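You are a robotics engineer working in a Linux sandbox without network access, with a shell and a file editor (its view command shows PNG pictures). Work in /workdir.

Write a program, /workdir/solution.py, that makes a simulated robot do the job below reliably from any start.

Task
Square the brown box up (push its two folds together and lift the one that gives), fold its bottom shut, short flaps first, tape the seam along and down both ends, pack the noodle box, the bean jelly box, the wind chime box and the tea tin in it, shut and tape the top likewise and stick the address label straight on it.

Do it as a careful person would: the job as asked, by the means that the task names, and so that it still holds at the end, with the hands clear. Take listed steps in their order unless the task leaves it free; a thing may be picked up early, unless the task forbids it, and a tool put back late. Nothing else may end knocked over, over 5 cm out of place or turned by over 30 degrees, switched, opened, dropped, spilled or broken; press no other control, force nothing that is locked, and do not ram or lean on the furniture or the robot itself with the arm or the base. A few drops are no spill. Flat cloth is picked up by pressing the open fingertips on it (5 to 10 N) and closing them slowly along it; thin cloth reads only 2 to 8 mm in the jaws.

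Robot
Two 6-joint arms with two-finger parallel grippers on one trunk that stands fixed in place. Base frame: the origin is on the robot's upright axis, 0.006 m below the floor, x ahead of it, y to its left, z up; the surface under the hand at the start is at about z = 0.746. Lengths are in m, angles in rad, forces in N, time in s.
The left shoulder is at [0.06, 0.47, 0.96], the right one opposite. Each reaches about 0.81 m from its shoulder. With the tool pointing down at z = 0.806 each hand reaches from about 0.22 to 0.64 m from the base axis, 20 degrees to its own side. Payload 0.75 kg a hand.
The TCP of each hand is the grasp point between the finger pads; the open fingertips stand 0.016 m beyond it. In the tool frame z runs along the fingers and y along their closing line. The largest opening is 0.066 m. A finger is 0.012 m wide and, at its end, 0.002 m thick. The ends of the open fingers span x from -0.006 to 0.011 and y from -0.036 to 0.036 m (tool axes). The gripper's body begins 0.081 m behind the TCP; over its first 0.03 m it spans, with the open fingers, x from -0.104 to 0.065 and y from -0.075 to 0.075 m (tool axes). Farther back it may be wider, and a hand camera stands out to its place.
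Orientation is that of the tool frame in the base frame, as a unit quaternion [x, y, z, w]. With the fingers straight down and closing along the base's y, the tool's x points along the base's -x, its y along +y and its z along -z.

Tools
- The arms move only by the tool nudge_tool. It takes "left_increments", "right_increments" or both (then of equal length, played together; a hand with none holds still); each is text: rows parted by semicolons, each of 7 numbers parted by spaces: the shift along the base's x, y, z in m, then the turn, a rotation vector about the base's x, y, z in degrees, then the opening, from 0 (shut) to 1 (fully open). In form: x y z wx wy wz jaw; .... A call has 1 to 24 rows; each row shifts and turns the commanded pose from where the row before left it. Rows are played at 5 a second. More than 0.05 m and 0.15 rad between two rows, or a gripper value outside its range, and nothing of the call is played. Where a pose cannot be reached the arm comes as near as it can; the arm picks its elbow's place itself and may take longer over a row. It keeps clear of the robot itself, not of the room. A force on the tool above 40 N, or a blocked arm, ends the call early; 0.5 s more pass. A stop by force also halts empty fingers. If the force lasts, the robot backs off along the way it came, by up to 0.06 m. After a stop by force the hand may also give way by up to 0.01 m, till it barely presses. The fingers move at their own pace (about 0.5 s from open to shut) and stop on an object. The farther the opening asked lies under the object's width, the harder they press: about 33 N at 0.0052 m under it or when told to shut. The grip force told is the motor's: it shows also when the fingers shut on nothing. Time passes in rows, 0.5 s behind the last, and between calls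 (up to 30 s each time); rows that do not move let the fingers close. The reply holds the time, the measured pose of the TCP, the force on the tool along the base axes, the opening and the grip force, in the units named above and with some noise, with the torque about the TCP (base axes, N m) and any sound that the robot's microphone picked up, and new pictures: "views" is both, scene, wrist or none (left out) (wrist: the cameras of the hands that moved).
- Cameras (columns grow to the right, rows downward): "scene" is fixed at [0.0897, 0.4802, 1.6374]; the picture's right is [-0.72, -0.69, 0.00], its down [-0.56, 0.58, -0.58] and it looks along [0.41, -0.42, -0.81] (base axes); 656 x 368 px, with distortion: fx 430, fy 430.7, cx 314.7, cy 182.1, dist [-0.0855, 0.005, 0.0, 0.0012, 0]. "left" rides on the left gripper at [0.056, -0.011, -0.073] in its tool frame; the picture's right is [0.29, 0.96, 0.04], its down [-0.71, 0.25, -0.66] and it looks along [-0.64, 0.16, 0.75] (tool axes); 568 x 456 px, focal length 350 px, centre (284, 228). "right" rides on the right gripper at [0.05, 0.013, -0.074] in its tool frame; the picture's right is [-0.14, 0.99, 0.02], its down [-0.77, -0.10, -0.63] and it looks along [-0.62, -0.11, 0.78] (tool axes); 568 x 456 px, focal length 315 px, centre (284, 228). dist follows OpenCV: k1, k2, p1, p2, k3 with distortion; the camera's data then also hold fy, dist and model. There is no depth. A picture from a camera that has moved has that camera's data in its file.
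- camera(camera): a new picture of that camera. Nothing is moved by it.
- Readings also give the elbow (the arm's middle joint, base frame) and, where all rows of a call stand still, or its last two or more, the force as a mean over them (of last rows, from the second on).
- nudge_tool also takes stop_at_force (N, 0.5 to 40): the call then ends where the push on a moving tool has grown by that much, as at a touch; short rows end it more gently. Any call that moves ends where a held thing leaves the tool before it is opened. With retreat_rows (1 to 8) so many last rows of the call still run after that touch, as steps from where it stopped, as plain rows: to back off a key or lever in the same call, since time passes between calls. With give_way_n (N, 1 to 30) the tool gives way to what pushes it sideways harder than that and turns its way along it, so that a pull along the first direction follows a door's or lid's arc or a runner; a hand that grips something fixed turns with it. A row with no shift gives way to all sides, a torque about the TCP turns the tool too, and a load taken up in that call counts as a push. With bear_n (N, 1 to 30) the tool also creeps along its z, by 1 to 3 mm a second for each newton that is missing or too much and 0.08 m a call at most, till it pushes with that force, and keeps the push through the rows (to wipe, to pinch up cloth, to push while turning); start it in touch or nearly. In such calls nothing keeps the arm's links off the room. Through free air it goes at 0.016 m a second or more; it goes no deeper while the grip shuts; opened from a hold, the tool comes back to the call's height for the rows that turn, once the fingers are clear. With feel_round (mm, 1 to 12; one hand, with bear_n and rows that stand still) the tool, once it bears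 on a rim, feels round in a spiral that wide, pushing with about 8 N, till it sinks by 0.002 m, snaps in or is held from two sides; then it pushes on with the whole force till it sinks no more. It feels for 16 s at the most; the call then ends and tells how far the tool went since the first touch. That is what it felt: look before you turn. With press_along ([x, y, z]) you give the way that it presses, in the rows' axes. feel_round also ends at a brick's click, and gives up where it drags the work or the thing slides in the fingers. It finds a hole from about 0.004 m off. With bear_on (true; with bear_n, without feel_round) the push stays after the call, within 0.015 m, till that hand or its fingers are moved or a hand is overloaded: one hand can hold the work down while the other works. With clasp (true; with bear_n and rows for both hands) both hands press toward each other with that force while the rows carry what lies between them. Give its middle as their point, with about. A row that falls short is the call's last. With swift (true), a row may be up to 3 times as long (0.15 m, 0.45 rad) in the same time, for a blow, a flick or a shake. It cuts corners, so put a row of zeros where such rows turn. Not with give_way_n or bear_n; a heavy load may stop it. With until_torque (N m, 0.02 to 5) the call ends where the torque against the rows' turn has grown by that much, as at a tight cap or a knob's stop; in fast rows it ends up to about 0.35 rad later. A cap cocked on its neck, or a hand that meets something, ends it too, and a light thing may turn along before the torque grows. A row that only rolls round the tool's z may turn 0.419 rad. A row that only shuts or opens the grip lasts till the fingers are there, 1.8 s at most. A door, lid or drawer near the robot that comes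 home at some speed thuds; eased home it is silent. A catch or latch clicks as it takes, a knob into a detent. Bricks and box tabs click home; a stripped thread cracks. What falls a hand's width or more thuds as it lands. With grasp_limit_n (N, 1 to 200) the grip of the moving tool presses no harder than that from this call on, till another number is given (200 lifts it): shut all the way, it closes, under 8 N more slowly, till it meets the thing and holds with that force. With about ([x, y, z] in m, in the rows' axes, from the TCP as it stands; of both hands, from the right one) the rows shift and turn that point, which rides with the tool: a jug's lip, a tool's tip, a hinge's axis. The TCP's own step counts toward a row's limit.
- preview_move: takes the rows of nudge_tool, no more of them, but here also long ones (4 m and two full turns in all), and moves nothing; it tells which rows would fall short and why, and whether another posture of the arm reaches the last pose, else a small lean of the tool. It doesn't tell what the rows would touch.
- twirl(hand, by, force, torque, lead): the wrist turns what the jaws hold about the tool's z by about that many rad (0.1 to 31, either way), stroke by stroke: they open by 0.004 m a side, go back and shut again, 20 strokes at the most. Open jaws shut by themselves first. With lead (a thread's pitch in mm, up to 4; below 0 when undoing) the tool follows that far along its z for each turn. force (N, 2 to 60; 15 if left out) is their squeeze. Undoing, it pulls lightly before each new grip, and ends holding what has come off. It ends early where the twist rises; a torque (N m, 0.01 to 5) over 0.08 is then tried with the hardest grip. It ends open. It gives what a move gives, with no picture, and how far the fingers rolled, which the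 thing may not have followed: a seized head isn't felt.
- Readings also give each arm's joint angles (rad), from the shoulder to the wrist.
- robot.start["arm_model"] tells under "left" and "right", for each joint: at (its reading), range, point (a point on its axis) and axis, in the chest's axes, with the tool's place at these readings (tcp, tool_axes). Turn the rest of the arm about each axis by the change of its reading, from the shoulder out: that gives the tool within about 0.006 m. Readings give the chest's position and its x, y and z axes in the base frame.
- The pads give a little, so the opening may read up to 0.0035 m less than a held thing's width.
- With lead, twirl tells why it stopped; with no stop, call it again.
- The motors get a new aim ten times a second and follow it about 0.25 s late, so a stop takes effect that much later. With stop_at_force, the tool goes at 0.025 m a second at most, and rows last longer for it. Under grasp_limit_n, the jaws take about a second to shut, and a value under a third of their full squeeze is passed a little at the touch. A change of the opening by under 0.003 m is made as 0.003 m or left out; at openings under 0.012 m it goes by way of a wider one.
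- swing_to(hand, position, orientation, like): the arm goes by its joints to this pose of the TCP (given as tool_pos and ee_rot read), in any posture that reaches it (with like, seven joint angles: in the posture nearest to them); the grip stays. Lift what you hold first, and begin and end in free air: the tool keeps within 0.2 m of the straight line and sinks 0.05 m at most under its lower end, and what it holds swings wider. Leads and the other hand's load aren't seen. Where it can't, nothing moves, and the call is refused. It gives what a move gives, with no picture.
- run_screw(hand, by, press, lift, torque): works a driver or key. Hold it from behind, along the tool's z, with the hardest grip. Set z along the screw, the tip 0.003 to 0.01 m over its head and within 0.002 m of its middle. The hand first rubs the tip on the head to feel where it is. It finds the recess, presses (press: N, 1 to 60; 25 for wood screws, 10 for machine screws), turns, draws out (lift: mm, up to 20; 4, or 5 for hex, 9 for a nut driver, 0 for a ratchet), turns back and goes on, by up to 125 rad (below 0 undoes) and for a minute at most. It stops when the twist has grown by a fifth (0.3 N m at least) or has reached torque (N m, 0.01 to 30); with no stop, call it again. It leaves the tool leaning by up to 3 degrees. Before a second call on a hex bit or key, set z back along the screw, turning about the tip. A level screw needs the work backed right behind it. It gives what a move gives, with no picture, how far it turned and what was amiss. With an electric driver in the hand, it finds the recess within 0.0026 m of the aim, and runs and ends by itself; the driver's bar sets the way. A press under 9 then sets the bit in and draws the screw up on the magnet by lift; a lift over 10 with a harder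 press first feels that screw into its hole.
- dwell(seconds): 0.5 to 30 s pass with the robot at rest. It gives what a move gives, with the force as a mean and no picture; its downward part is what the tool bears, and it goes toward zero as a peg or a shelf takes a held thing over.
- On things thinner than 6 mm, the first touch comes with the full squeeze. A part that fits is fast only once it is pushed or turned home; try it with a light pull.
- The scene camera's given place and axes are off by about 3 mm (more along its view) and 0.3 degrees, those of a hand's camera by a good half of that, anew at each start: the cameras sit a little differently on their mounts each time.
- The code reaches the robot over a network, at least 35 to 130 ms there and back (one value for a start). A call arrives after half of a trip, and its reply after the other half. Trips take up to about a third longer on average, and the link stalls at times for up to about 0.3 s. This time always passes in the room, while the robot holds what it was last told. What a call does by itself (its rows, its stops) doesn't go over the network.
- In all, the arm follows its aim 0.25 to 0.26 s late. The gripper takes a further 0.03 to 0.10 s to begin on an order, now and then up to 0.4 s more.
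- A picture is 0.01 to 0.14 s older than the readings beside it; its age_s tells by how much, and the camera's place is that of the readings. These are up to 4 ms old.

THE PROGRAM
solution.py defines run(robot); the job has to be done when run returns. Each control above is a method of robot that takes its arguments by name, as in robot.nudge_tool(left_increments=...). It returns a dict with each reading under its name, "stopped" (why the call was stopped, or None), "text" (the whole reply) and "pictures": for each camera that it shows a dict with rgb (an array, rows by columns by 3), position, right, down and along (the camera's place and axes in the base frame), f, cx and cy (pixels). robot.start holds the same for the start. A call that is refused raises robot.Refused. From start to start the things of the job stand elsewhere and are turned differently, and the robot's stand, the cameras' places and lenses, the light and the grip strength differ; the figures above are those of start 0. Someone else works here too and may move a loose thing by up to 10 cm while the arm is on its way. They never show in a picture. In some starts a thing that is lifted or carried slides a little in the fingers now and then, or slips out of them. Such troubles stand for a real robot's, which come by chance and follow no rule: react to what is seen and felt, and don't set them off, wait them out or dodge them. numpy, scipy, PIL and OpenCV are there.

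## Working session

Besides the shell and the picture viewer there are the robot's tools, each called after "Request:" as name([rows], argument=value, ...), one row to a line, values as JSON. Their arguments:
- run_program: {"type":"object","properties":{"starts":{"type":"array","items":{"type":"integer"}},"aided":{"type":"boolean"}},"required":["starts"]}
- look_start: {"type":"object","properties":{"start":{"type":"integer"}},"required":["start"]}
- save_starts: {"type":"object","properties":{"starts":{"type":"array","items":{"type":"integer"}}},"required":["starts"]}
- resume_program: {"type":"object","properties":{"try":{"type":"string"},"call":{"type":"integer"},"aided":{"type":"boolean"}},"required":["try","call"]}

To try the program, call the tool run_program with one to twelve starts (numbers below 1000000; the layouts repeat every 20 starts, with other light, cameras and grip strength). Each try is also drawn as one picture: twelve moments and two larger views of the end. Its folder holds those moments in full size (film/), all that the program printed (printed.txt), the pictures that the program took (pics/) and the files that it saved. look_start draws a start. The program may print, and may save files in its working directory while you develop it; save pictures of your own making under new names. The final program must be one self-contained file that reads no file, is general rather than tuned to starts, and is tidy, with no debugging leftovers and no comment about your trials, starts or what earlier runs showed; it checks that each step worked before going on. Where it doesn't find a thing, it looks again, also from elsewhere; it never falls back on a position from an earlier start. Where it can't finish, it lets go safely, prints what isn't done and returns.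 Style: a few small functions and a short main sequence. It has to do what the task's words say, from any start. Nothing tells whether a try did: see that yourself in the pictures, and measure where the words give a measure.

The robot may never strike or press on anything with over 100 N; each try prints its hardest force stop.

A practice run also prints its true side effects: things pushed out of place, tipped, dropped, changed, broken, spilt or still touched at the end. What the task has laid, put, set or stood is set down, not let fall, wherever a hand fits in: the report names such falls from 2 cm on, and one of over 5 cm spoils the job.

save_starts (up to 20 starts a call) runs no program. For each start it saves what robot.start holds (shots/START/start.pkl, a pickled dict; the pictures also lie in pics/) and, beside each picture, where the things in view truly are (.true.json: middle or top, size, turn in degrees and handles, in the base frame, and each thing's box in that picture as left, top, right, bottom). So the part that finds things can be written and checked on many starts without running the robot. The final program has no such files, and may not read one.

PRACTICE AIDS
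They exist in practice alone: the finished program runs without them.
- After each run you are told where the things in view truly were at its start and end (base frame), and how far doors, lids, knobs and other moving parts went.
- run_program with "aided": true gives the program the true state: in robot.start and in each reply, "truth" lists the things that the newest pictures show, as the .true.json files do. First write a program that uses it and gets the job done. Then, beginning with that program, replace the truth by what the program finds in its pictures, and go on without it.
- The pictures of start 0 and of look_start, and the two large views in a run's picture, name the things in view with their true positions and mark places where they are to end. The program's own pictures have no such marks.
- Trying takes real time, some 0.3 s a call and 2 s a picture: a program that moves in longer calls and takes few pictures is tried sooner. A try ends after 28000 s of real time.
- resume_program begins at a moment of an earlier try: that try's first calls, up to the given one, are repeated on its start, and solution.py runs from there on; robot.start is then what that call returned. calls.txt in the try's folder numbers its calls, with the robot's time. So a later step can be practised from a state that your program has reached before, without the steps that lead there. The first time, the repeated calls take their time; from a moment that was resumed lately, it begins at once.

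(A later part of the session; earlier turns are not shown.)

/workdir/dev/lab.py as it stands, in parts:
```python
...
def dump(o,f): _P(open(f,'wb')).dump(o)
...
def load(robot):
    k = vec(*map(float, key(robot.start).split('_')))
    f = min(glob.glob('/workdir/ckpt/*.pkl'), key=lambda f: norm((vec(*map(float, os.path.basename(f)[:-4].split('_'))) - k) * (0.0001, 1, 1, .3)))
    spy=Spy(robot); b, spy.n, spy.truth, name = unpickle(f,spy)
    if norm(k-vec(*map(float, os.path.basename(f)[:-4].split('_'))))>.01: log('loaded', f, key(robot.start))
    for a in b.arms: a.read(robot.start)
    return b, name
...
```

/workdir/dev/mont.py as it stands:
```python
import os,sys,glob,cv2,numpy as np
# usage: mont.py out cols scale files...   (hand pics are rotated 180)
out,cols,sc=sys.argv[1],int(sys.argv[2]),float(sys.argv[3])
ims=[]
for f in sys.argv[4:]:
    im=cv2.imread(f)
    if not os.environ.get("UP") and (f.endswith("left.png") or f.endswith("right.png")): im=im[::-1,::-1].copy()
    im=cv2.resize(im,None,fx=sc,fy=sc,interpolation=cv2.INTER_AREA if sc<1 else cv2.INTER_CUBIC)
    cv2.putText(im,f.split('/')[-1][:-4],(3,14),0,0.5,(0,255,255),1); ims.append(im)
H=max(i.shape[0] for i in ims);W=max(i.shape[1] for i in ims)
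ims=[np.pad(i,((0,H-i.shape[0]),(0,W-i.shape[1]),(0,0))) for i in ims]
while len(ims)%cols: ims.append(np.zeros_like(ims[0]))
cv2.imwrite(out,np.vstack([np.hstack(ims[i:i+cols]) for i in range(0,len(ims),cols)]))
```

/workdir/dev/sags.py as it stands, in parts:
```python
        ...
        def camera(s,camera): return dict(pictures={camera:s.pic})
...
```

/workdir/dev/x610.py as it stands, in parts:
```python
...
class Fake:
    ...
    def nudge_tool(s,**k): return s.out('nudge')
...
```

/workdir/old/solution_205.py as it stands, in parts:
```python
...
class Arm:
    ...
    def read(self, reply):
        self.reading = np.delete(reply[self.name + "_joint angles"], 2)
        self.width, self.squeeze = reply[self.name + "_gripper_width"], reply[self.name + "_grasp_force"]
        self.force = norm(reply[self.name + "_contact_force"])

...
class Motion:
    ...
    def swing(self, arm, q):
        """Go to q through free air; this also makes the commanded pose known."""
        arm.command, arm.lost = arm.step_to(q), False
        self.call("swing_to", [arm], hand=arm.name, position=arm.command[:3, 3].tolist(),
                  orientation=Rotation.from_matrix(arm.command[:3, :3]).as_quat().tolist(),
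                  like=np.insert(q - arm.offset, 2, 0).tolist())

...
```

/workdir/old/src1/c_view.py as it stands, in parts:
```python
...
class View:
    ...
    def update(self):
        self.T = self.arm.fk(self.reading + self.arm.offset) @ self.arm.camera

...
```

Request:
run_program(starts=[630,613,615,616,618,601])

```text
start 630: the program ran to its end; ended at 1296 s after 661 calls; force stops 0; side effects: none; picture: runs/211_start630/film.png
truly, at the start (base frame, m): brown box middle [0.423, -0.005, 0.751], turned -84.0 degrees; noodle box middle [0.492, 0.222, 0.766], turned -108.0 degrees; brown box inside top [0.379, -0.01, 0.833], turned -84.0 degrees; bean jelly box middle [0.552, 0.315, 0.765], turned 160.0 degrees; wind chime box middle [0.426, 0.322, 0.777], turned 64.0 degrees; tea tin middle [0.332, -0.329, 0.785], turned -91.0 degrees; address label middle [0.654, 0.238, 0.825], turned -100.0 degrees; brown box back bottom flap middle [0.348, -0.173, 0.761], turned to 0.0 degrees (shut 90.0, open 0.0); brown box front bottom flap middle [0.332, -0.014, 0.751], turned to 0.0 degrees (shut 90.0, open 0.0); brown box left bottom flap middle [0.332, 0.021, 0.758], turned to 0.0 degrees (shut 90.0, open 0.0); label feeder middle [0.679, 0.234, 0.787], turned -100.0 degrees; brown box back wall middle [0.439, -0.164, 0.761], turned to 178.0 degrees (shut 90.0, open 0.0); brown box left wall middle [0.419, 0.03, 0.758], turned to 2.0 degrees (shut 90.0, open 0.0); brown box left top flap middle [0.506, 0.039, 0.758], turned to 0.0 degrees (shut 90.0, open 0.0); magazine bundle middle [0.594, 0.502, 0.768], turned -95.0 degrees; brown box front top flap middle [0.514, 0.004, 0.751], turned to 0.0 degrees (shut 90.0, open 0.0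)
truly, at the end (base frame, m): brown box middle [0.473, 0.036, 0.802], turned -37.0 degrees; address label middle [0.403, -0.052, 0.855], turned -127.0 degrees; red tape gun middle [0.446, -0.391, 0.779], turned 22.0 degrees; magazine bundle middle [0.594, 0.502, 0.768], turned -95.0 degrees
truly, parts that move: brown box back bottom flap turns from 90 (shut) to 0 (open) degrees: 0 at the start, 0 to 90.3 on the way, 90 at the end; brown box front bottom flap turns from 90 (shut) to 0 (open) degrees: 0 at the start, -0.8 to 90.3 on the way, 90 at the end; brown box left bottom flap turns from 90 (shut) to 0 (open) degrees: 0 at the start, 0 to 147.7 on the way, 89.7 at the end; brown box back wall turns from 90 (shut) to 0 (open) degrees: 178 at the start, 45 to 178 on the way, 87.8 at the end; brown box left wall turns from 90 (shut) to 0 (open) degrees: 2 at the start, 2 to 135 on the way, 92.2 at the end; brown box left top flap turns from 90 (shut) to 0 (open) degrees: 0 at the start, -65.1 to 104 on the way, 89.9 at the end; brown box front top flap turns from 90 (shut) to 0 (open) degrees: 0 at the start, -92.4 to 90.3 on the way, 90.2 at the end; brown box back top flap turns from 90 (shut) to 0 (open) degrees: 0 at the start, -86.8 to 90.5 on the way, 90.2 at the end

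start 613: the program ran to its end; ended at 1466 s after 739 calls; force stops 0; side effects: none; picture: runs/211_start613/film.png
truly, at the start (base frame, m): noodle box middle [0.418, 0.201, 0.758], turned -89.0 degrees; brown box inside top [0.424, 0.031, 0.825], turned -97.0 degrees; bean jelly box middle [0.373, 0.325, 0.757], turned 100.0 degrees; wind chime box middle [0.406, 0.411, 0.769], turned -87.0 degrees; tea tin middle [0.316, -0.291, 0.778], turned -101.0 degrees; address label middle [0.596, 0.258, 0.817], turned -75.0 degrees; brown box back bottom flap middle [0.357, -0.122, 0.753], turned to 0.0 degrees (shut 90.0, open 0.0); brown box front bottom flap middle [0.377, 0.037, 0.744], turned to 0.0 degrees (shut 90.0, open 0.0); brown box left bottom flap middle [0.386, 0.071, 0.75], turned to 0.0 degrees (shut 90.0, open 0.0); brown box back wall middle [0.447, -0.134, 0.753], turned to 178.0 degrees (shut 90.0, open 0.0); brown box right bottom flap middle [0.356, -0.157, 0.747], turned to -0.0 degrees (shut 90.0, open 0.0); brown box left wall middle [0.473, 0.06, 0.75], turned to 2.0 degrees (shut 90.0, open 0.0); brown box right wall middle [0.443, -0.169, 0.747], turned to 2.0 degrees (shut 90.0, open 0.0); brown box back top flap middle [0.538, -0.145, 0.753], turned to 0.0 degrees (shut 90.0, open 0.0); brown box front top flap middle [0.559, 0.013, 0.744], turned to 0.0 degrees (shut 90.0, open 0.0); brown box left top flap middle [0.559, 0.048, 0.75], turned to 0.0 degrees (shut 90.0, open 0.0)
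truly, at the end (base frame, m): brown box middle [0.477, 0.038, 0.794], turned -37.0 degrees; address label middle [0.405, -0.057, 0.847], turned -127.0 degrees; magazine bundle middle [0.51, 0.549, 0.758], turned -90.0 degrees; red tape gun middle [0.505, -0.377, 0.771], turned -21.0 degrees
truly, parts that move: brown box back bottom flap turns from 90 (shut) to 0 (open) degrees: 0 at the start, 0 to 90.3 on the way, 90 at the end; brown box front bottom flap turns from 90 (shut) to 0 (open) degrees: 0 at the start, -0.3 to 90.3 on the way, 90 at the end; brown box left bottom flap turns from 90 (shut) to 0 (open) degrees: 0 at the start, 0 to 147.5 on the way, 89.7 at the end; brown box back wall turns from 90 (shut) to 0 (open) degrees: 178 at the start, 45 to 178 on the way, 87.9 at the end; brown box right bottom flap turns from 90 (shut) to 0 (open) degrees: -0 at the start, -0 to 147.4 on the way, 89.7 at the end; brown box left wall turns from 90 (shut) to 0 (open) degrees: 2 at the start, 2 to 135 on the way, 92.1 at the end; brown box right wall turns from 90 (shut) to 0 (open) degrees: 2 at the start, 2 to 135 on the way, 92.1 at the end; brown box back top flap turns from 90 (shut) to 0 (open) degrees: 0 at the start, -86.2 to 90.5 on the way, 90.2 at the end

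start 615: the program ran to its end; ended at 1508 s after 769 calls; force stops 0; side effects: none; picture: runs/211_start615/film.png
truly, at the start (base frame, m): brown box middle [0.404, 0.101, 0.75], turned -90.0 degrees; noodle box middle [0.326, 0.408, 0.763], turned -26.0 degrees; brown box inside top [0.359, 0.101, 0.831], turned -90.0 degrees; bean jelly box middle [0.367, 0.27, 0.762], turned 86.0 degrees; wind chime box middle [0.507, 0.436, 0.773], turned -164.0 degrees; tea tin middle [0.297, -0.213, 0.783], turned -79.0 degrees; address label middle [0.553, 0.331, 0.823], turned -90.0 degrees; brown box back bottom flap middle [0.313, -0.059, 0.759], turned to 0.0 degrees (shut 90.0, open 0.0); brown box back wall middle [0.404, -0.059, 0.759], turned to 178.0 degrees (shut 90.0, open 0.0); brown box front bottom flap middle [0.312, 0.1, 0.75], turned to 0.0 degrees (shut 90.0, open 0.0); brown box left bottom flap middle [0.316, 0.136, 0.756], turned to 0.0 degrees (shut 90.0, open 0.0); brown box right wall middle [0.404, -0.095, 0.752], turned to 2.0 degrees (shut 90.0, open 0.0); brown box left wall middle [0.403, 0.136, 0.756], turned to 2.0 degrees (shut 90.0, open 0.0); brown box back top flap middle [0.495, -0.059, 0.759], turned to 0.0 degrees (shut 90.0, open 0.0); brown box front top flap middle [0.495, 0.101, 0.75], turned to 0.0 degrees (shut 90.0, open 0.0); brown box right top flap middle [0.491, -0.094, 0.752], turned to -0.0 degrees (shut 90.0, open 0.0)
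truly, at the end (base frame, m): brown box middle [0.469, 0.028, 0.8], turned -37.0 degrees; address label middle [0.398, -0.06, 0.853], turned -128.0 degrees; magazine bundle middle [0.469, 0.604, 0.765], turned -90.0 degrees; red tape gun middle [0.446, -0.312, 0.777], turned 34.0 degrees; recycling crate middle [0.57, -0.539, 0.781], turned -90.0 degrees; label feeder middle [0.579, 0.331, 0.785], turned -90.0 degrees
truly, parts that move: brown box back bottom flap turns from 90 (shut) to 0 (open) degrees: 0 at the start, -0.9 to 90.3 on the way, 90 at the end; brown box back wall turns from 90 (shut) to 0 (open) degrees: 178 at the start, 45 to 178 on the way, 87.8 at the end; brown box front bottom flap turns from 90 (shut) to 0 (open) degrees: 0 at the start, -1.1 to 90.3 on the way, 90 at the end; brown box left bottom flap turns from 90 (shut) to 0 (open) degrees: 0 at the start, 0 to 143.5 on the way, 89.7 at the end; brown box right wall turns from 90 (shut) to 0 (open) degrees: 2 at the start, 2 to 135 on the way, 92.2 at the end; brown box left wall turns from 90 (shut) to 0 (open) degrees: 2 at the start, 2 to 135 on the way, 92.2 at the end; brown box back top flap turns from 90 (shut) to 0 (open) degrees: 0 at the start, -88.4 to 90.5 on the way, 90.2 at the end; brown box front top flap turns from 90 (shut) to 0 (open) degrees: 0 at the start, -89.5 to 90.3 on the way, 90.2 at the end

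start 616: the program ran to its end; ended at 1462 s after 740 calls; force stops 0; side effects: none; picture: runs/211_start616/film.png
truly, at the start (base frame, m): brown box middle [0.486, -0.022, 0.739], turned -100.0 degrees; noodle box middle [0.514, 0.217, 0.754], turned -97.0 degrees; brown box inside top [0.442, -0.014, 0.821], turned -100.0 degrees; bean jelly box middle [0.412, 0.313, 0.753], turned 148.0 degrees; wind chime box middle [0.56, 0.319, 0.766], turned 140.0 degrees; tea tin middle [0.379, -0.332, 0.772], turned -89.0 degrees; address label middle [0.709, 0.203, 0.813], turned -74.0 degrees; brown box back bottom flap middle [0.367, -0.163, 0.749], turned to 0.0 degrees (shut 90.0, open 0.0); brown box right bottom flap middle [0.365, -0.198, 0.742], turned to -0.0 degrees (shut 90.0, open 0.0); brown box front bottom flap middle [0.396, -0.005, 0.739], turned to 0.0 degrees (shut 90.0, open 0.0); brown box back wall middle [0.457, -0.179, 0.749], turned to 178.0 degrees (shut 90.0, open 0.0); brown box left bottom flap middle [0.406, 0.029, 0.746], turned to 0.0 degrees (shut 90.0, open 0.0); brown box left wall middle [0.492, 0.013, 0.746], turned to 2.0 degrees (shut 90.0, open 0.0); brown box back top flap middle [0.547, -0.196, 0.749], turned to 0.0 degrees (shut 90.0, open 0.0); brown box front top flap middle [0.576, -0.039, 0.739], turned to 0.0 degrees (shut 90.0, open 0.0); brown box left top flap middle [0.578, -0.003, 0.746], turned to 0.0 degrees (shut 90.0, open 0.0)
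truly, at the end (base frame, m): brown box middle [0.502, 0.037, 0.79], turned -37.0 degrees; address label middle [0.43, -0.051, 0.842], turned -127.0 degrees
truly, parts that move: brown box back bottom flap turns from 90 (shut) to 0 (open) degrees: 0 at the start, 0 to 90.3 on the way, 90 at the end; brown box right bottom flap turns from 90 (shut) to 0 (open) degrees: -0 at the start, -0 to 149.2 on the way, 89.7 at the end; brown box front bottom flap turns from 90 (shut) to 0 (open) degrees: 0 at the start, 0 to 90.3 on the way, 90 at the end; brown box back wall turns from 90 (shut) to 0 (open) degrees: 178 at the start, 45 to 178 on the way, 87.8 at the end; brown box left bottom flap turns from 90 (shut) to 0 (open) degrees: 0 at the start, 0 to 142.8 on the way, 89.7 at the end; brown box left wall turns from 90 (shut) to 0 (open) degrees: 2 at the start, 2 to 135 on the way, 92.2 at the end; brown box back top flap turns from 90 (shut) to 0 (open) degrees: 0 at the start, -88 to 90.5 on the way, 90.2 at the end; brown box front top flap turns from 90 (shut) to 0 (open) degrees: 0 at the start, -90.8 to 90.3 on the way, 90.2 at the end

start 618: the program ran to its end; ended at 1377 s after 677 calls; force stops 0; side effects: none; picture: runs/211_start618/film.png
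truly, at the start (base frame, m): brown box middle [0.492, 0.039, 0.736], turned -91.0 degrees; noodle box middle [0.456, 0.201, 0.751], turned -101.0 degrees; brown box inside top [0.448, 0.04, 0.817], turned -91.0 degrees; bean jelly box middle [0.432, 0.292, 0.75], turned -82.0 degrees; wind chime box middle [0.36, -0.302, 0.763], turned 153.0 degrees; tea tin middle [0.499, 0.396, 0.769], turned -79.0 degrees; address label middle [0.646, 0.267, 0.809], turned -91.0 degrees; brown box back bottom flap middle [0.398, -0.119, 0.745], turned to 0.0 degrees (shut 90.0, open 0.0); brown box front bottom flap middle [0.401, 0.041, 0.736], turned to 0.0 degrees (shut 90.0, open 0.0); brown box left bottom flap middle [0.405, 0.076, 0.742], turned to 0.0 degrees (shut 90.0, open 0.0); brown box back wall middle [0.49, -0.121, 0.745], turned to 178.0 degrees (shut 90.0, open 0.0); brown box left wall middle [0.493, 0.074, 0.742], turned to 2.0 degrees (shut 90.0, open 0.0); brown box back top flap middle [0.581, -0.122, 0.745], turned to 0.0 degrees (shut 90.0, open 0.0); brown box front top flap middle [0.584, 0.038, 0.736], turned to 0.0 degrees (shut 90.0, open 0.0); brown box left top flap middle [0.58, 0.073, 0.742], turned to 0.0 degrees (shut 90.0, open 0.0); red tape gun middle [0.529, -0.387, 0.763], turned 25.0 degrees
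truly, at the end (base frame, m): brown box middle [0.496, 0.048, 0.786], turned -37.0 degrees; address label middle [0.425, -0.042, 0.839], turned -127.0 degrees; red tape gun middle [0.532, -0.383, 0.763], turned 30.0 degrees
truly, parts that move: brown box back bottom flap turns from 90 (shut) to 0 (open) degrees: 0 at the start, 0 to 90.3 on the way, 90 at the end; brown box front bottom flap turns from 90 (shut) to 0 (open) degrees: 0 at the start, -0.9 to 90.3 on the way, 90 at the end; brown box left bottom flap turns from 90 (shut) to 0 (open) degrees: 0 at the start, 0 to 147.6 on the way, 89.7 at the end; brown box back wall turns from 90 (shut) to 0 (open) degrees: 178 at the start, 45 to 178 on the way, 87.9 at the end; brown box left wall turns from 90 (shut) to 0 (open) degrees: 2 at the start, 2 to 135 on the way, 92.1 at the end; brown box back top flap turns from 90 (shut) to 0 (open) degrees: 0 at the start, -84.9 to 90.4 on the way, 90.2 at the end; brown box front top flap turns from 90 (shut) to 0 (open) degrees: 0 at the start, -89.2 to 90.3 on the way, 90.2 at the end; brown box left top flap turns from 90 (shut) to 0 (open) degrees: 0 at the start, -64.5 to 99.3 on the way, 89.9 at the end

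start 601: the program ran to its end; ended at 1873 s after 1000 calls; force stops 0; side effects: none; picture: runs/211_start601/film.png
truly, at the start (base frame, m): brown box middle [0.498, 0.057, 0.747], turned -86.0 degrees; noodle box middle [0.493, 0.346, 0.76], turned 167.0 degrees; brown box inside top [0.454, 0.054, 0.828], turned -86.0 degrees; bean jelly box middle [0.432, 0.219, 0.759], turned -113.0 degrees; wind chime box middle [0.355, 0.475, 0.771], turned -110.0 degrees; tea tin middle [0.43, -0.266, 0.778], turned -92.0 degrees; address label middle [0.63, 0.298, 0.82], turned -86.0 degrees; brown box back bottom flap middle [0.42, -0.109, 0.756], turned to 0.0 degrees (shut 90.0, open 0.0); brown box front bottom flap middle [0.407, 0.05, 0.747], turned to 0.0 degrees (shut 90.0, open 0.0); brown box left bottom flap middle [0.409, 0.086, 0.753], turned to 0.0 degrees (shut 90.0, open 0.0); label feeder middle [0.656, 0.3, 0.782], turned -86.0 degrees; brown box left wall middle [0.496, 0.092, 0.753], turned to 2.0 degrees (shut 90.0, open 0.0); magazine bundle middle [0.526, 0.564, 0.763], turned -86.0 degrees; brown box back wall middle [0.511, -0.102, 0.756], turned to 178.0 degrees (shut 90.0, open 0.0); brown box right wall middle [0.514, -0.137, 0.749], turned to 2.0 degrees (shut 90.0, open 0.0); brown box left top flap middle [0.583, 0.099, 0.753], turned to 0.0 degrees (shut 90.0, open 0.0)
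truly, at the end (base frame, m): address label middle [0.63, 0.298, 0.82], turned -86.0 degrees; magazine bundle middle [0.526, 0.564, 0.763], turned -86.0 degrees
truly, parts that move: brown box back bottom flap turns from 90 (shut) to 0 (open) degrees: 0 at the start, 0 to 90.3 on the way, 90 at the end; brown box front bottom flap turns from 90 (shut) to 0 (open) degrees: 0 at the start, -0.9 to 90.3 on the way, 90 at the end; brown box left bottom flap turns from 90 (shut) to 0 (open) degrees: 0 at the start, 0 to 147.7 on the way, 89.7 at the end; brown box left wall turns from 90 (shut) to 0 (open) degrees: 2 at the start, 2 to 135 on the way, 92.1 at the end; brown box back wall turns from 90 (shut) to 0 (open) degrees: 178 at the start, 45 to 178 on the way, 87.9 at the end; brown box right wall turns from 90 (shut) to 0 (open) degrees: 2 at the start, 2 to 135 on the way, 92.1 at the end; brown box left top flap turns from 90 (shut) to 0 (open) degrees: 0 at the start, -65 to 103.9 on the way, 90 at the end; brown box back top flap turns from 90 (shut) to 0 (open) degrees: 0 at the start, -86.9 to 90.4 on the way, 90.1 at the end
Stopped, because the tape gun is stuck. Not done: shutting and taping the top, sticking the label on, putting the tape gun back.
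```

```bash
cd /workdir; python3 - <<'E'
import json,glob,pickle
exec(open('/workdir/old/solution_205.py').read())
np.set_printoptions(precision=3,suppress=True,linewidth=150)
F=sorted(glob.glob('runs/211_start601/pics/*.json'),key=lambda x:int(x.split('/')[-1].split('_')[0]))[3:]
C=[l.split() for l in open('runs/211_start601/calls.txt') if l[0].isdigit()]
k=0; out=[]; t0=0
for c in C:
    n,t,w=int(c[0]),float(c[1]),c[3]
    if w=='camera':
        f=F[k] if k<len(F) else None; k+=1
        if n>560 and f:
            d=json.load(open(f)); out.append(f"[{n}:{f.split('/')[-1][:-5].replace('_right','R').replace('_left','L').replace('_scene','S')}{'^' if d['position'][2]>1.25 and abs(d['along'][2])<.5 else ''}]")
    elif w!='dwell' and n>560: out.append(('s' if w=='swing_to' else '')+'%.1f'%(t-t0))
    t0=t
s=' '.join(out); i=s.index('^'); print(s[i-12:].replace('^]','^]\n'))
E
```

```text
.0 [624:671R^]
 4.8 [627:674R] [629:676L] 5.1 3.6 2.3 [634:682R] [636:684L] 2.5 1.4 1.8 1.0 1.3 4.1 2.0 4.0 4.0 3.8 0.8 4.9 1.0 3.0 2.0 3.8 3.6 1.5 4.7 4.6 3.2 3.0 5.4 3.8 3.6 1.2 2.0 4.0 4.0 [667:716R] 2.2 [670:719R] 5.7 [673:722L] 3.1 [676:725R] [678:727S] 2.2 [681:730L] 4.1 [684:733R] 1.0 1.6 1.0 1.0 1.6 1.2 3.6 4.2 3.3 [695:744L] 3.0 [698:747R] [700:749S] 2.9 [703:752L] 1.9 [706:755L] 1.9 [709:758L] 1.5 [712:761L] 1.6 [715:764L] 2.4 [718:767L] 2.3 1.7 [722:771R] 1.6 [725:774R] 1.8 [728:777R] 1.8 [731:780R] 1.7 [734:783R] 1.4 [737:786S] 6.2 1.0 1.0 4.1 4.2 1.3 1.0 1.2 2.1 [748:797R] [750:799S] 3.2 [753:802R] 2.3 [756:805R] 2.8 [759:808R] 2.3 [762:811R] 3.7 1.4 0.7 0.8 0.8 [769:818R] 1.0 0.7 0.8 0.8 1.6 1.2 1.4 1.2 2.5 1.9 [781:830R] 2.3 [784:833R] 5.8 5.0 1.4 0.8 0.8 0.8 [792:841R] 1.2 0.8 0.8 0.8 1.6 1.2 3.6 3.3 5.5 3.2 3.0 [805:855R^]
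 4.6 [808:858R] [810:860L] 5.1 3.4 2.2 [815:865R] [817:867L] 2.5 0.9 1.4 1.8 1.4 0.8 1.4 4.4 1.9 5.5 5.4 0.8 4.8 1.4 3.3 1.4 0.8 1.6 4.3 4.0 3.8 3.2 3.0 5.4 3.6 3.6 1.2 1.8 4.0 4.0 [849:900R] 2.2 [852:903R] 1.5 1.6 1.2 1.2 1.4 1.1 4.5 2.7 3.3 [863:914L] 3.1 [866:917R] [868:919S] 3.0 [871:922L] 2.0 [874:925L] 1.8 [877:928L] 1.4 [880:931L] 1.6 [883:934L] 2.4 [886:937L] 2.3 1.6 [890:941R] 1.7 [893:944R] 1.9 [896:947R] 1.9 [899:950R] 1.7 [902:953R] 1.4 [905:956S] 6.1 2.2 1.0 4.1 2.6 0.9 1.2 2.1 [915:966R] [917:968S] 3.2 [920:971R] 2.3 [923:974R] 5.6 5.1 1.4 0.8 0.8 0.8 [931:982R] 1.2 0.8 0.8 0.8 1.6 1.2 3.5 3.4 5.5 3.2 3.0 [944:995R^]
 4.6 [947:998R] [949:1000L] 5.1 0.8 3.4 2.2 [955:1006R] [957:1008L] 2.5 1.0 1.4 2.0 1.0 1.3 3.9 2.0 4.0 4.1 3.8 4.8 1.2 3.1 1.4 0.8 1.6 4.2 4.0 3.8 3.2 3.0 5.4 3.8 3.6 1.2 1.9 4.0 4.0 [988:1040R] 2.5 [991:1043R] 1.5 1.6 1.2 1.1 1.4 1.2 3.5 3.2 2.6
```

View /workdir/runs/211_start601/film.png

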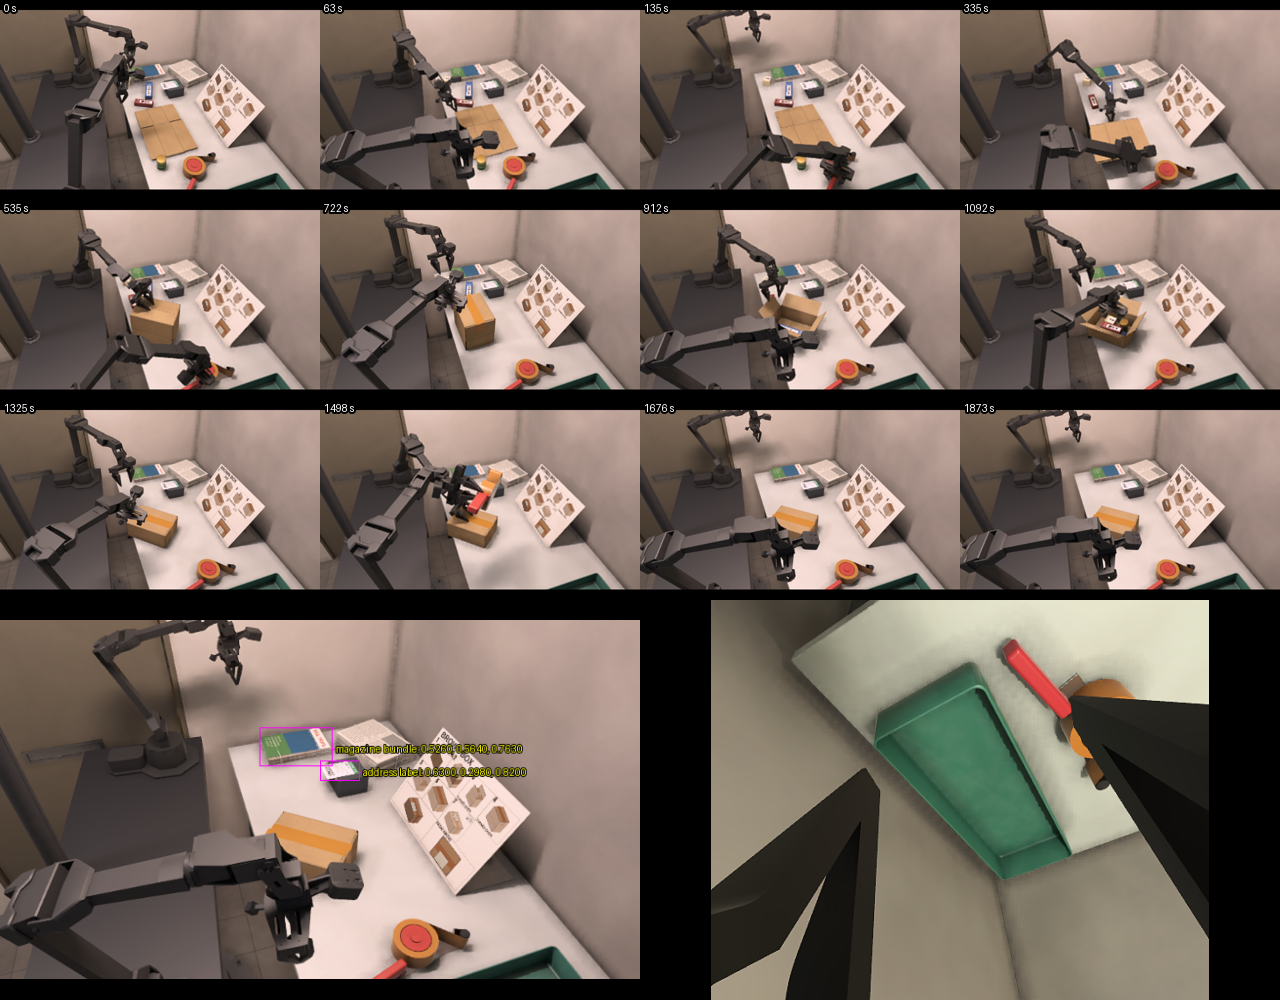

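```bash
cd /workdir && P=runs/211_start601/pics; python3 dev/mont.py tmp/m601.png 3 0.85 $P/730_left.png $P/733_right.png $P/914_left.png $P/682_right.png $P/865_right.png $P/1006_right.png
```

```text
(no output)
```

View /workdir/tmp/m601.png

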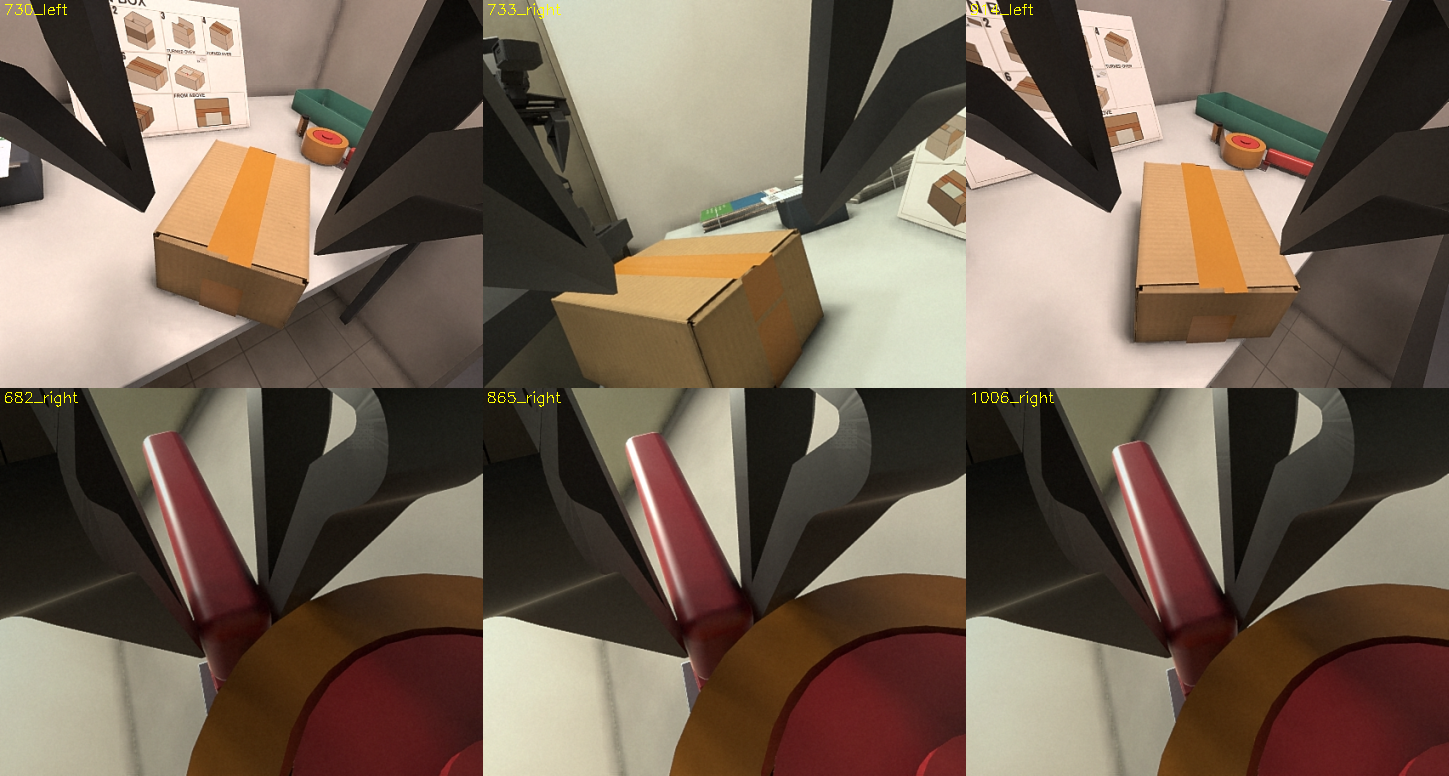

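```bash
cd /workdir; cat > solution.py <<'E'
import pickle, numpy as np
def run(robot):
    log=[]
    def note(tag,r):
        truth={}
        for c in ('scene','left','right'):
            p=robot.camera(camera=c); truth.update({t['name']:t for t in p.get('truth',[])})
        log.append((tag,{k:v for k,v in r.items() if k not in('pictures','truth')},truth)); pickle.dump(log,open('probe.pkl','wb'))
    note('at',robot.start)
    for k in range(2):
        note('in%d'%k,robot.nudge_tool(right_increments=';'.join(['0.004 -0.003 0 0 0 0 0']*2)))
    note('up',robot.nudge_tool(right_increments=';'.join(['0 0 0.006 0 0 0 0']*5)))
E
sed -n '646,653p' runs/211_start601/calls.txt; grep -n "^def true_box" -A 12 dev/lab.py; sed -n 76,92p dev/lab.py; grep -n "^END\|^TOP\|^HALF\|^HINGE" src/d_things.py
```

```text
646 1248.5 s nudge_tool
647 1249.3 s nudge_tool
648 1254.2 s nudge_tool
649 1255.2 s nudge_tool
650 1258.2 s nudge_tool
651 1260.2 s nudge_tool
652 1264.0 s nudge_tool
653 1267.6 s nudge_tool
83:def true_box(spy,cams=('scene',)):
84-    """frame: x left->right wall, y front->back, z toward the bottom flaps; returns T, a"""
85-    T={}
86-    for c in dict.fromkeys(cams+('left','right')):
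87-        if c in cams or sum('brown box' in n for n in T)<5: spy.camera(camera=c); T.update(spy.fresh)
88-    if sum('brown box' in n for n in T)<3: return BASE,np.nan
89-    walls={k:T['brown box %s wall'%k] for k in ('left','right','back') if 'brown box %s wall'%k in T}
90-    a=np.mean([180-w['now'] if k=='back' else w['now'] for k,w in walls.items()]) if walls else 90
91-    s=vec(cos(a),sin(a),0); n=vec(sin(a),-cos(a),0)
92-    mid={'front':-.08*s-.002*Y,'back':.08*s+.002*Y,'left':-.115*X-.002*n,'right':.115*X+.002*n}
93-    P=[(mid['front'],T['brown box']['centre'])] if 'brown box' in T else []
94-    P+=[(mid[k],w['centre']) for k,w in walls.items()]
95-    for k in mid:
def true_gun_in_hand(spy,R):
    """tool pose in the gun frame"""
    spy.camera(camera='right'); t=spy.truth['red tape gun']; c,h=apply(inv(R.at),[t['centre'],t['handles'][0]])
    x=unit((c-h)*(1,0,1)); T=pose((c[0],0.017,c[2]),np.column_stack([x,Y,np.cross(x,Y)]))@shift(0,0,-.029)
    return inv(T)
def true_flat(spy,name,cam='scene'):
    spy.camera(camera=cam); t=spy.truth[name]; return level(*t['centre'][:2],t['foot_top_z'][0],t['yaw'])
def true_box(spy,cams=('scene',)):
    """frame: x left->right wall, y front->back, z toward the bottom flaps; returns T, a"""
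    T={}
    for c in dict.fromkeys(cams+('left','right')):
        if c in cams or sum('brown box' in n for n in T)<5: spy.camera(camera=c); T.update(spy.fresh)
    if sum('brown box' in n for n in T)<3: return BASE,np.nan
    walls={k:T['brown box %s wall'%k] for k in ('left','right','back') if 'brown box %s wall'%k in T}
    a=np.mean([180-w['now'] if k=='back' else w['now'] for k,w in walls.items()]) if walls else 90
    s=vec(cos(a),sin(a),0); n=vec(sin(a),-cos(a),0)
    mid={'front':-.08*s-.002*Y,'back':.08*s+.002*Y,'left':-.115*X-.002*n,'right':.115*X+.002*n}
6:HALF = (0.115, 0.08, 0.115, 0.08)  # from the box's middle to the inside of each wall
7:HINGE = (0.0465, 0.0505, 0.0465, 0.0505)  # from the middle of each wall to its flaps
8:END, SIDE, TOP = HALF[0] + CARD, HALF[1] + CARD, HINGE[1] + CARD  # the outside of the shut box, from its middle
```

Request:
resume_program(try="211_start601", call=650, aided=true)

```text
start 601: the program ran to its end; ended at 1263 s after 15 calls; force stops 0; side effects: gift box front top is still touched; gift gun is still touched; picture: runs/212_start601/film.png
truly, at the start (base frame, m): brown box middle [0.498, 0.057, 0.747], turned -86.0 degrees; noodle box middle [0.493, 0.346, 0.76], turned 167.0 degrees; brown box inside top [0.454, 0.054, 0.828], turned -86.0 degrees; bean jelly box middle [0.432, 0.219, 0.759], turned -113.0 degrees; wind chime box middle [0.355, 0.475, 0.771], turned -110.0 degrees; tea tin middle [0.43, -0.266, 0.778], turned -92.0 degrees; address label middle [0.63, 0.298, 0.82], turned -86.0 degrees; brown box back bottom flap middle [0.42, -0.109, 0.756], turned to 0.0 degrees (shut 90.0, open 0.0); brown box front bottom flap middle [0.407, 0.05, 0.747], turned to 0.0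 degrees (shut 90.0, open 0.0); brown box left bottom flap middle [0.409, 0.086, 0.753], turned to 0.0 degrees (shut 90.0, open 0.0); label feeder middle [0.656, 0.3, 0.782], turned -86.0 degrees; brown box left wall middle [0.496, 0.092, 0.753], turned to 2.0 degrees (shut 90.0, open 0.0); magazine bundle middle [0.526, 0.564, 0.763], turned -86.0 degrees; brown box back wall middle [0.511, -0.102, 0.756], turned to 178.0 degrees (shut 90.0, open 0.0); brown box right wall middle [0.514, -0.137, 0.749], turned to 2.0 degrees (shut 90.0, open 0.0); brown box left top flap middle [0.583, 0.099, 0.753], turned to 0.0 degrees (shut 90.0, open 0.0)
truly, at the end (base frame, m): brown box middle [0.49, 0.034, 0.797], turned -38.0 degrees; address label middle [0.63, 0.298, 0.82], turned -86.0 degrees; brown box front top flap middle [0.465, 0.002, 0.848], turned to 90.3 degrees (shut 90.0, open 0.0); red tape gun middle [0.288, 0.101, 0.931], turned -36.0 degrees; brown box left top flap middle [0.376, 0.017, 0.844], turned to 90.0 degrees (shut 90.0, open 0.0); brown box back top flap middle [0.409, -0.059, 0.848], turned to 90.2 degrees (shut 90.0, open 0.0); brown box right top flap middle [0.498, -0.074, 0.844], turned to 90.0 degrees (shut 90.0, open 0.0); brown box right wall middle [0.529, -0.101, 0.797], turned to 92.2 degrees (shut 90.0, open 0.0); brown box back wall middle [0.384, -0.091, 0.797], turned to 87.8 degrees (shut 90.0, open 0.0); label feeder middle [0.656, 0.3, 0.782], turned -86.0 degrees; box leaflet middle [0.89, -0.023, 0.878], turned -86.0 degrees
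truly, parts that move: brown box back bottom flap turns from 90 (shut) to 0 (open) degrees: 0 at the start, 0 to 90.3 on the way, 90 at the end; brown box front bottom flap turns from 90 (shut) to 0 (open) degrees: 0 at the start, -0.9 to 90.3 on the way, 90 at the end; brown box left bottom flap turns from 90 (shut) to 0 (open) degrees: 0 at the start, 0 to 147.7 on the way, 89.7 at the end; brown box left wall turns from 90 (shut) to 0 (open) degrees: 2 at the start, 2 to 135 on the way, 92.2 at the end; brown box back wall turns from 90 (shut) to 0 (open) degrees: 178 at the start, 45 to 178 on the way, 87.8 at the end; brown box right wall turns from 90 (shut) to 0 (open) degrees: 2 at the start, 2 to 135 on the way, 92.2 at the end; brown box left top flap turns from 90 (shut) to 0 (open) degrees: 0 at the start, -65 to 103.9 on the way, 90 at the end; brown box back top flap turns from 90 (shut) to 0 (open) degrees: 0 at the start, -86.9 to 90.4 on the way, 90.2 at the end
```

```bash
cd /workdir && cp old/solution_205.py solution.py; R=runs/$(ls runs | tail -1); echo $R; python3 - $R <<'E'
import pickle,sys
for tag,r,T in pickle.load(open(sys.argv[1]+'/probe.pkl','rb')):
    print(tag,*[r['right'+k] for k in ('_tool_pos','_joint angles','_contact_force','_torque','_gripper_width','_grasp_force')],[l for l in r['text'].split('\n') if 'heard' in l or 'short' in l])
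    for n in ('red tape gun','brown box'):
        if n in T: print('   ',{k:T[n][k] for k in ('centre','yaw','tilt','handles') if k in T[n]})
E
python3 dev/mont.py tmp/m.png 3 0.8 $(ls $R/pics/*.png | grep -v "/000_" | sort -V | head -3) $(ls $R/pics/*.png | sort -V | tail -3)
```

```text
runs/212_start601
at [0.2143, 0.1287, 0.9304] [1.428, 0.705, 0.0, 1.763, 0.407, -1.016, -1.367] [-7.5, -10.3, 6.2] [-0.12, 0.88, -0.02] 0.0235 32.0 []
    {'centre': [0.269, 0.112, 0.933], 'yaw': -33.0, 'tilt': 93, 'handles': [[0.197, 0.16, 0.973]]}
    {'centre': [0.49, 0.034, 0.797], 'yaw': -38.0, 'tilt': 90}
in0 [0.2158, 0.1284, 0.931] [1.419, 0.707, 0.0, 1.765, 0.382, -1.021, -1.351] [-6.2, 13.4, 0.5] [-0.08, 0.96, 0.01] 0.0235 31.0 []
    {'centre': [0.27, 0.111, 0.933], 'yaw': -34.0, 'tilt': 93, 'handles': [[0.199, 0.16, 0.974]]}
    {'centre': [0.49, 0.034, 0.797], 'yaw': -38.0, 'tilt': 90}
in1 [0.2323, 0.1195, 0.9246] [1.384, 0.705, 0.0, 1.787, 0.36, -1.026, -1.33] [-2.0, 11.8, -3.6] [-0.05, 0.9, 0.02] 0.0255 31.2 []
    {'centre': [0.284, 0.103, 0.924], 'yaw': -34.0, 'tilt': 92, 'handles': [[0.219, 0.149, 0.975]]}
    {'centre': [0.49, 0.034, 0.797], 'yaw': -38.0, 'tilt': 90}
up [0.2365, 0.1176, 0.9328] [1.377, 0.668, 0.0, 1.798, 0.377, -0.97, -1.349] [0.4, 17.7, -18.5] [0.81, 0.39, 0.04] 0.0255 30.7 ['heard: snap, rip']
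    {'centre': [0.288, 0.101, 0.931], 'yaw': -36.0, 'tilt': 91, 'handles': [[0.224, 0.147, 0.985]]}
    {'centre': [0.49, 0.034, 0.797], 'yaw': -38.0, 'tilt': 90}
```

View /workdir/tmp/m.png

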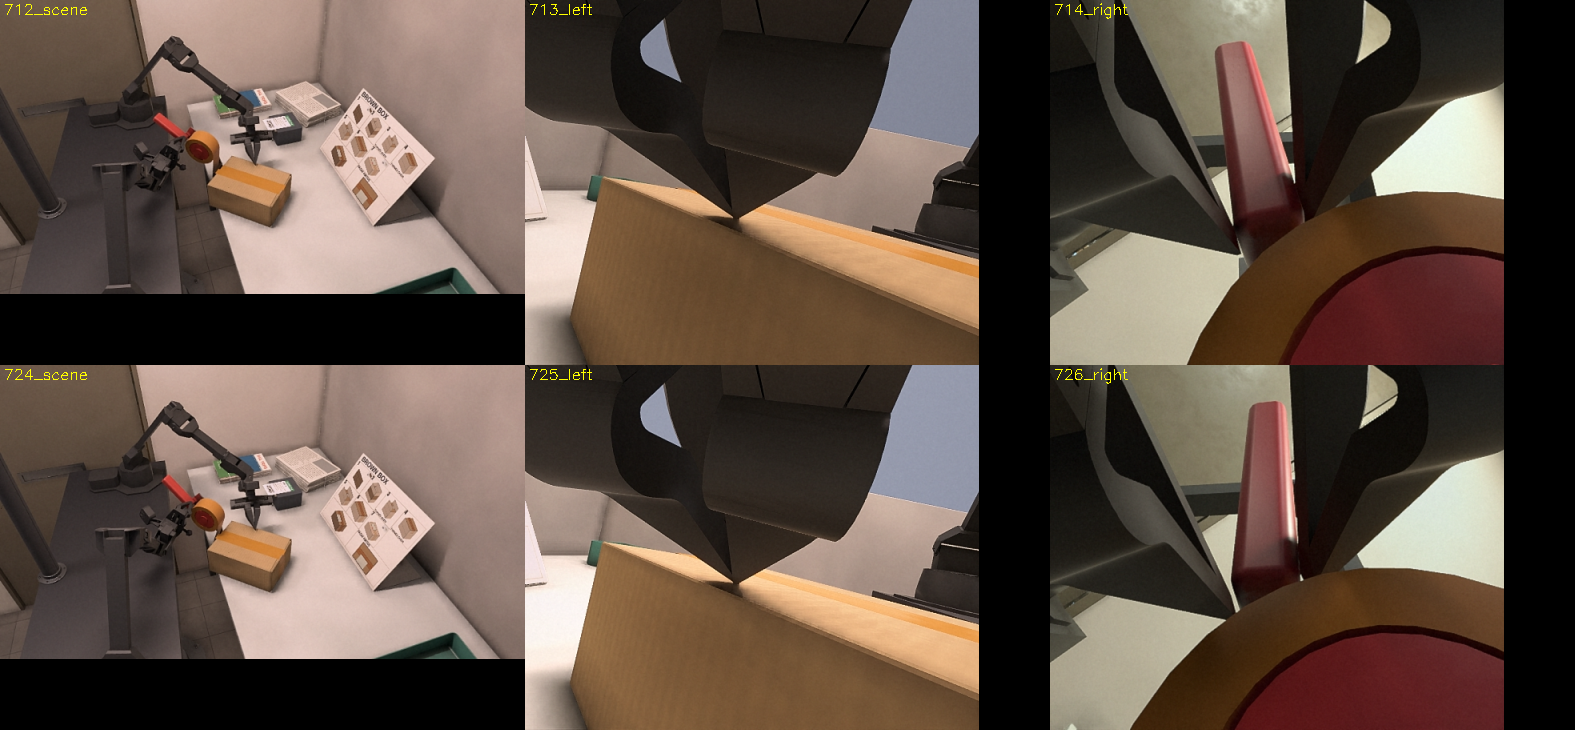

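```bash
cd /workdir && cmp solution.py runs/211_start630/solution.py && echo restored
```

```text
restored
```

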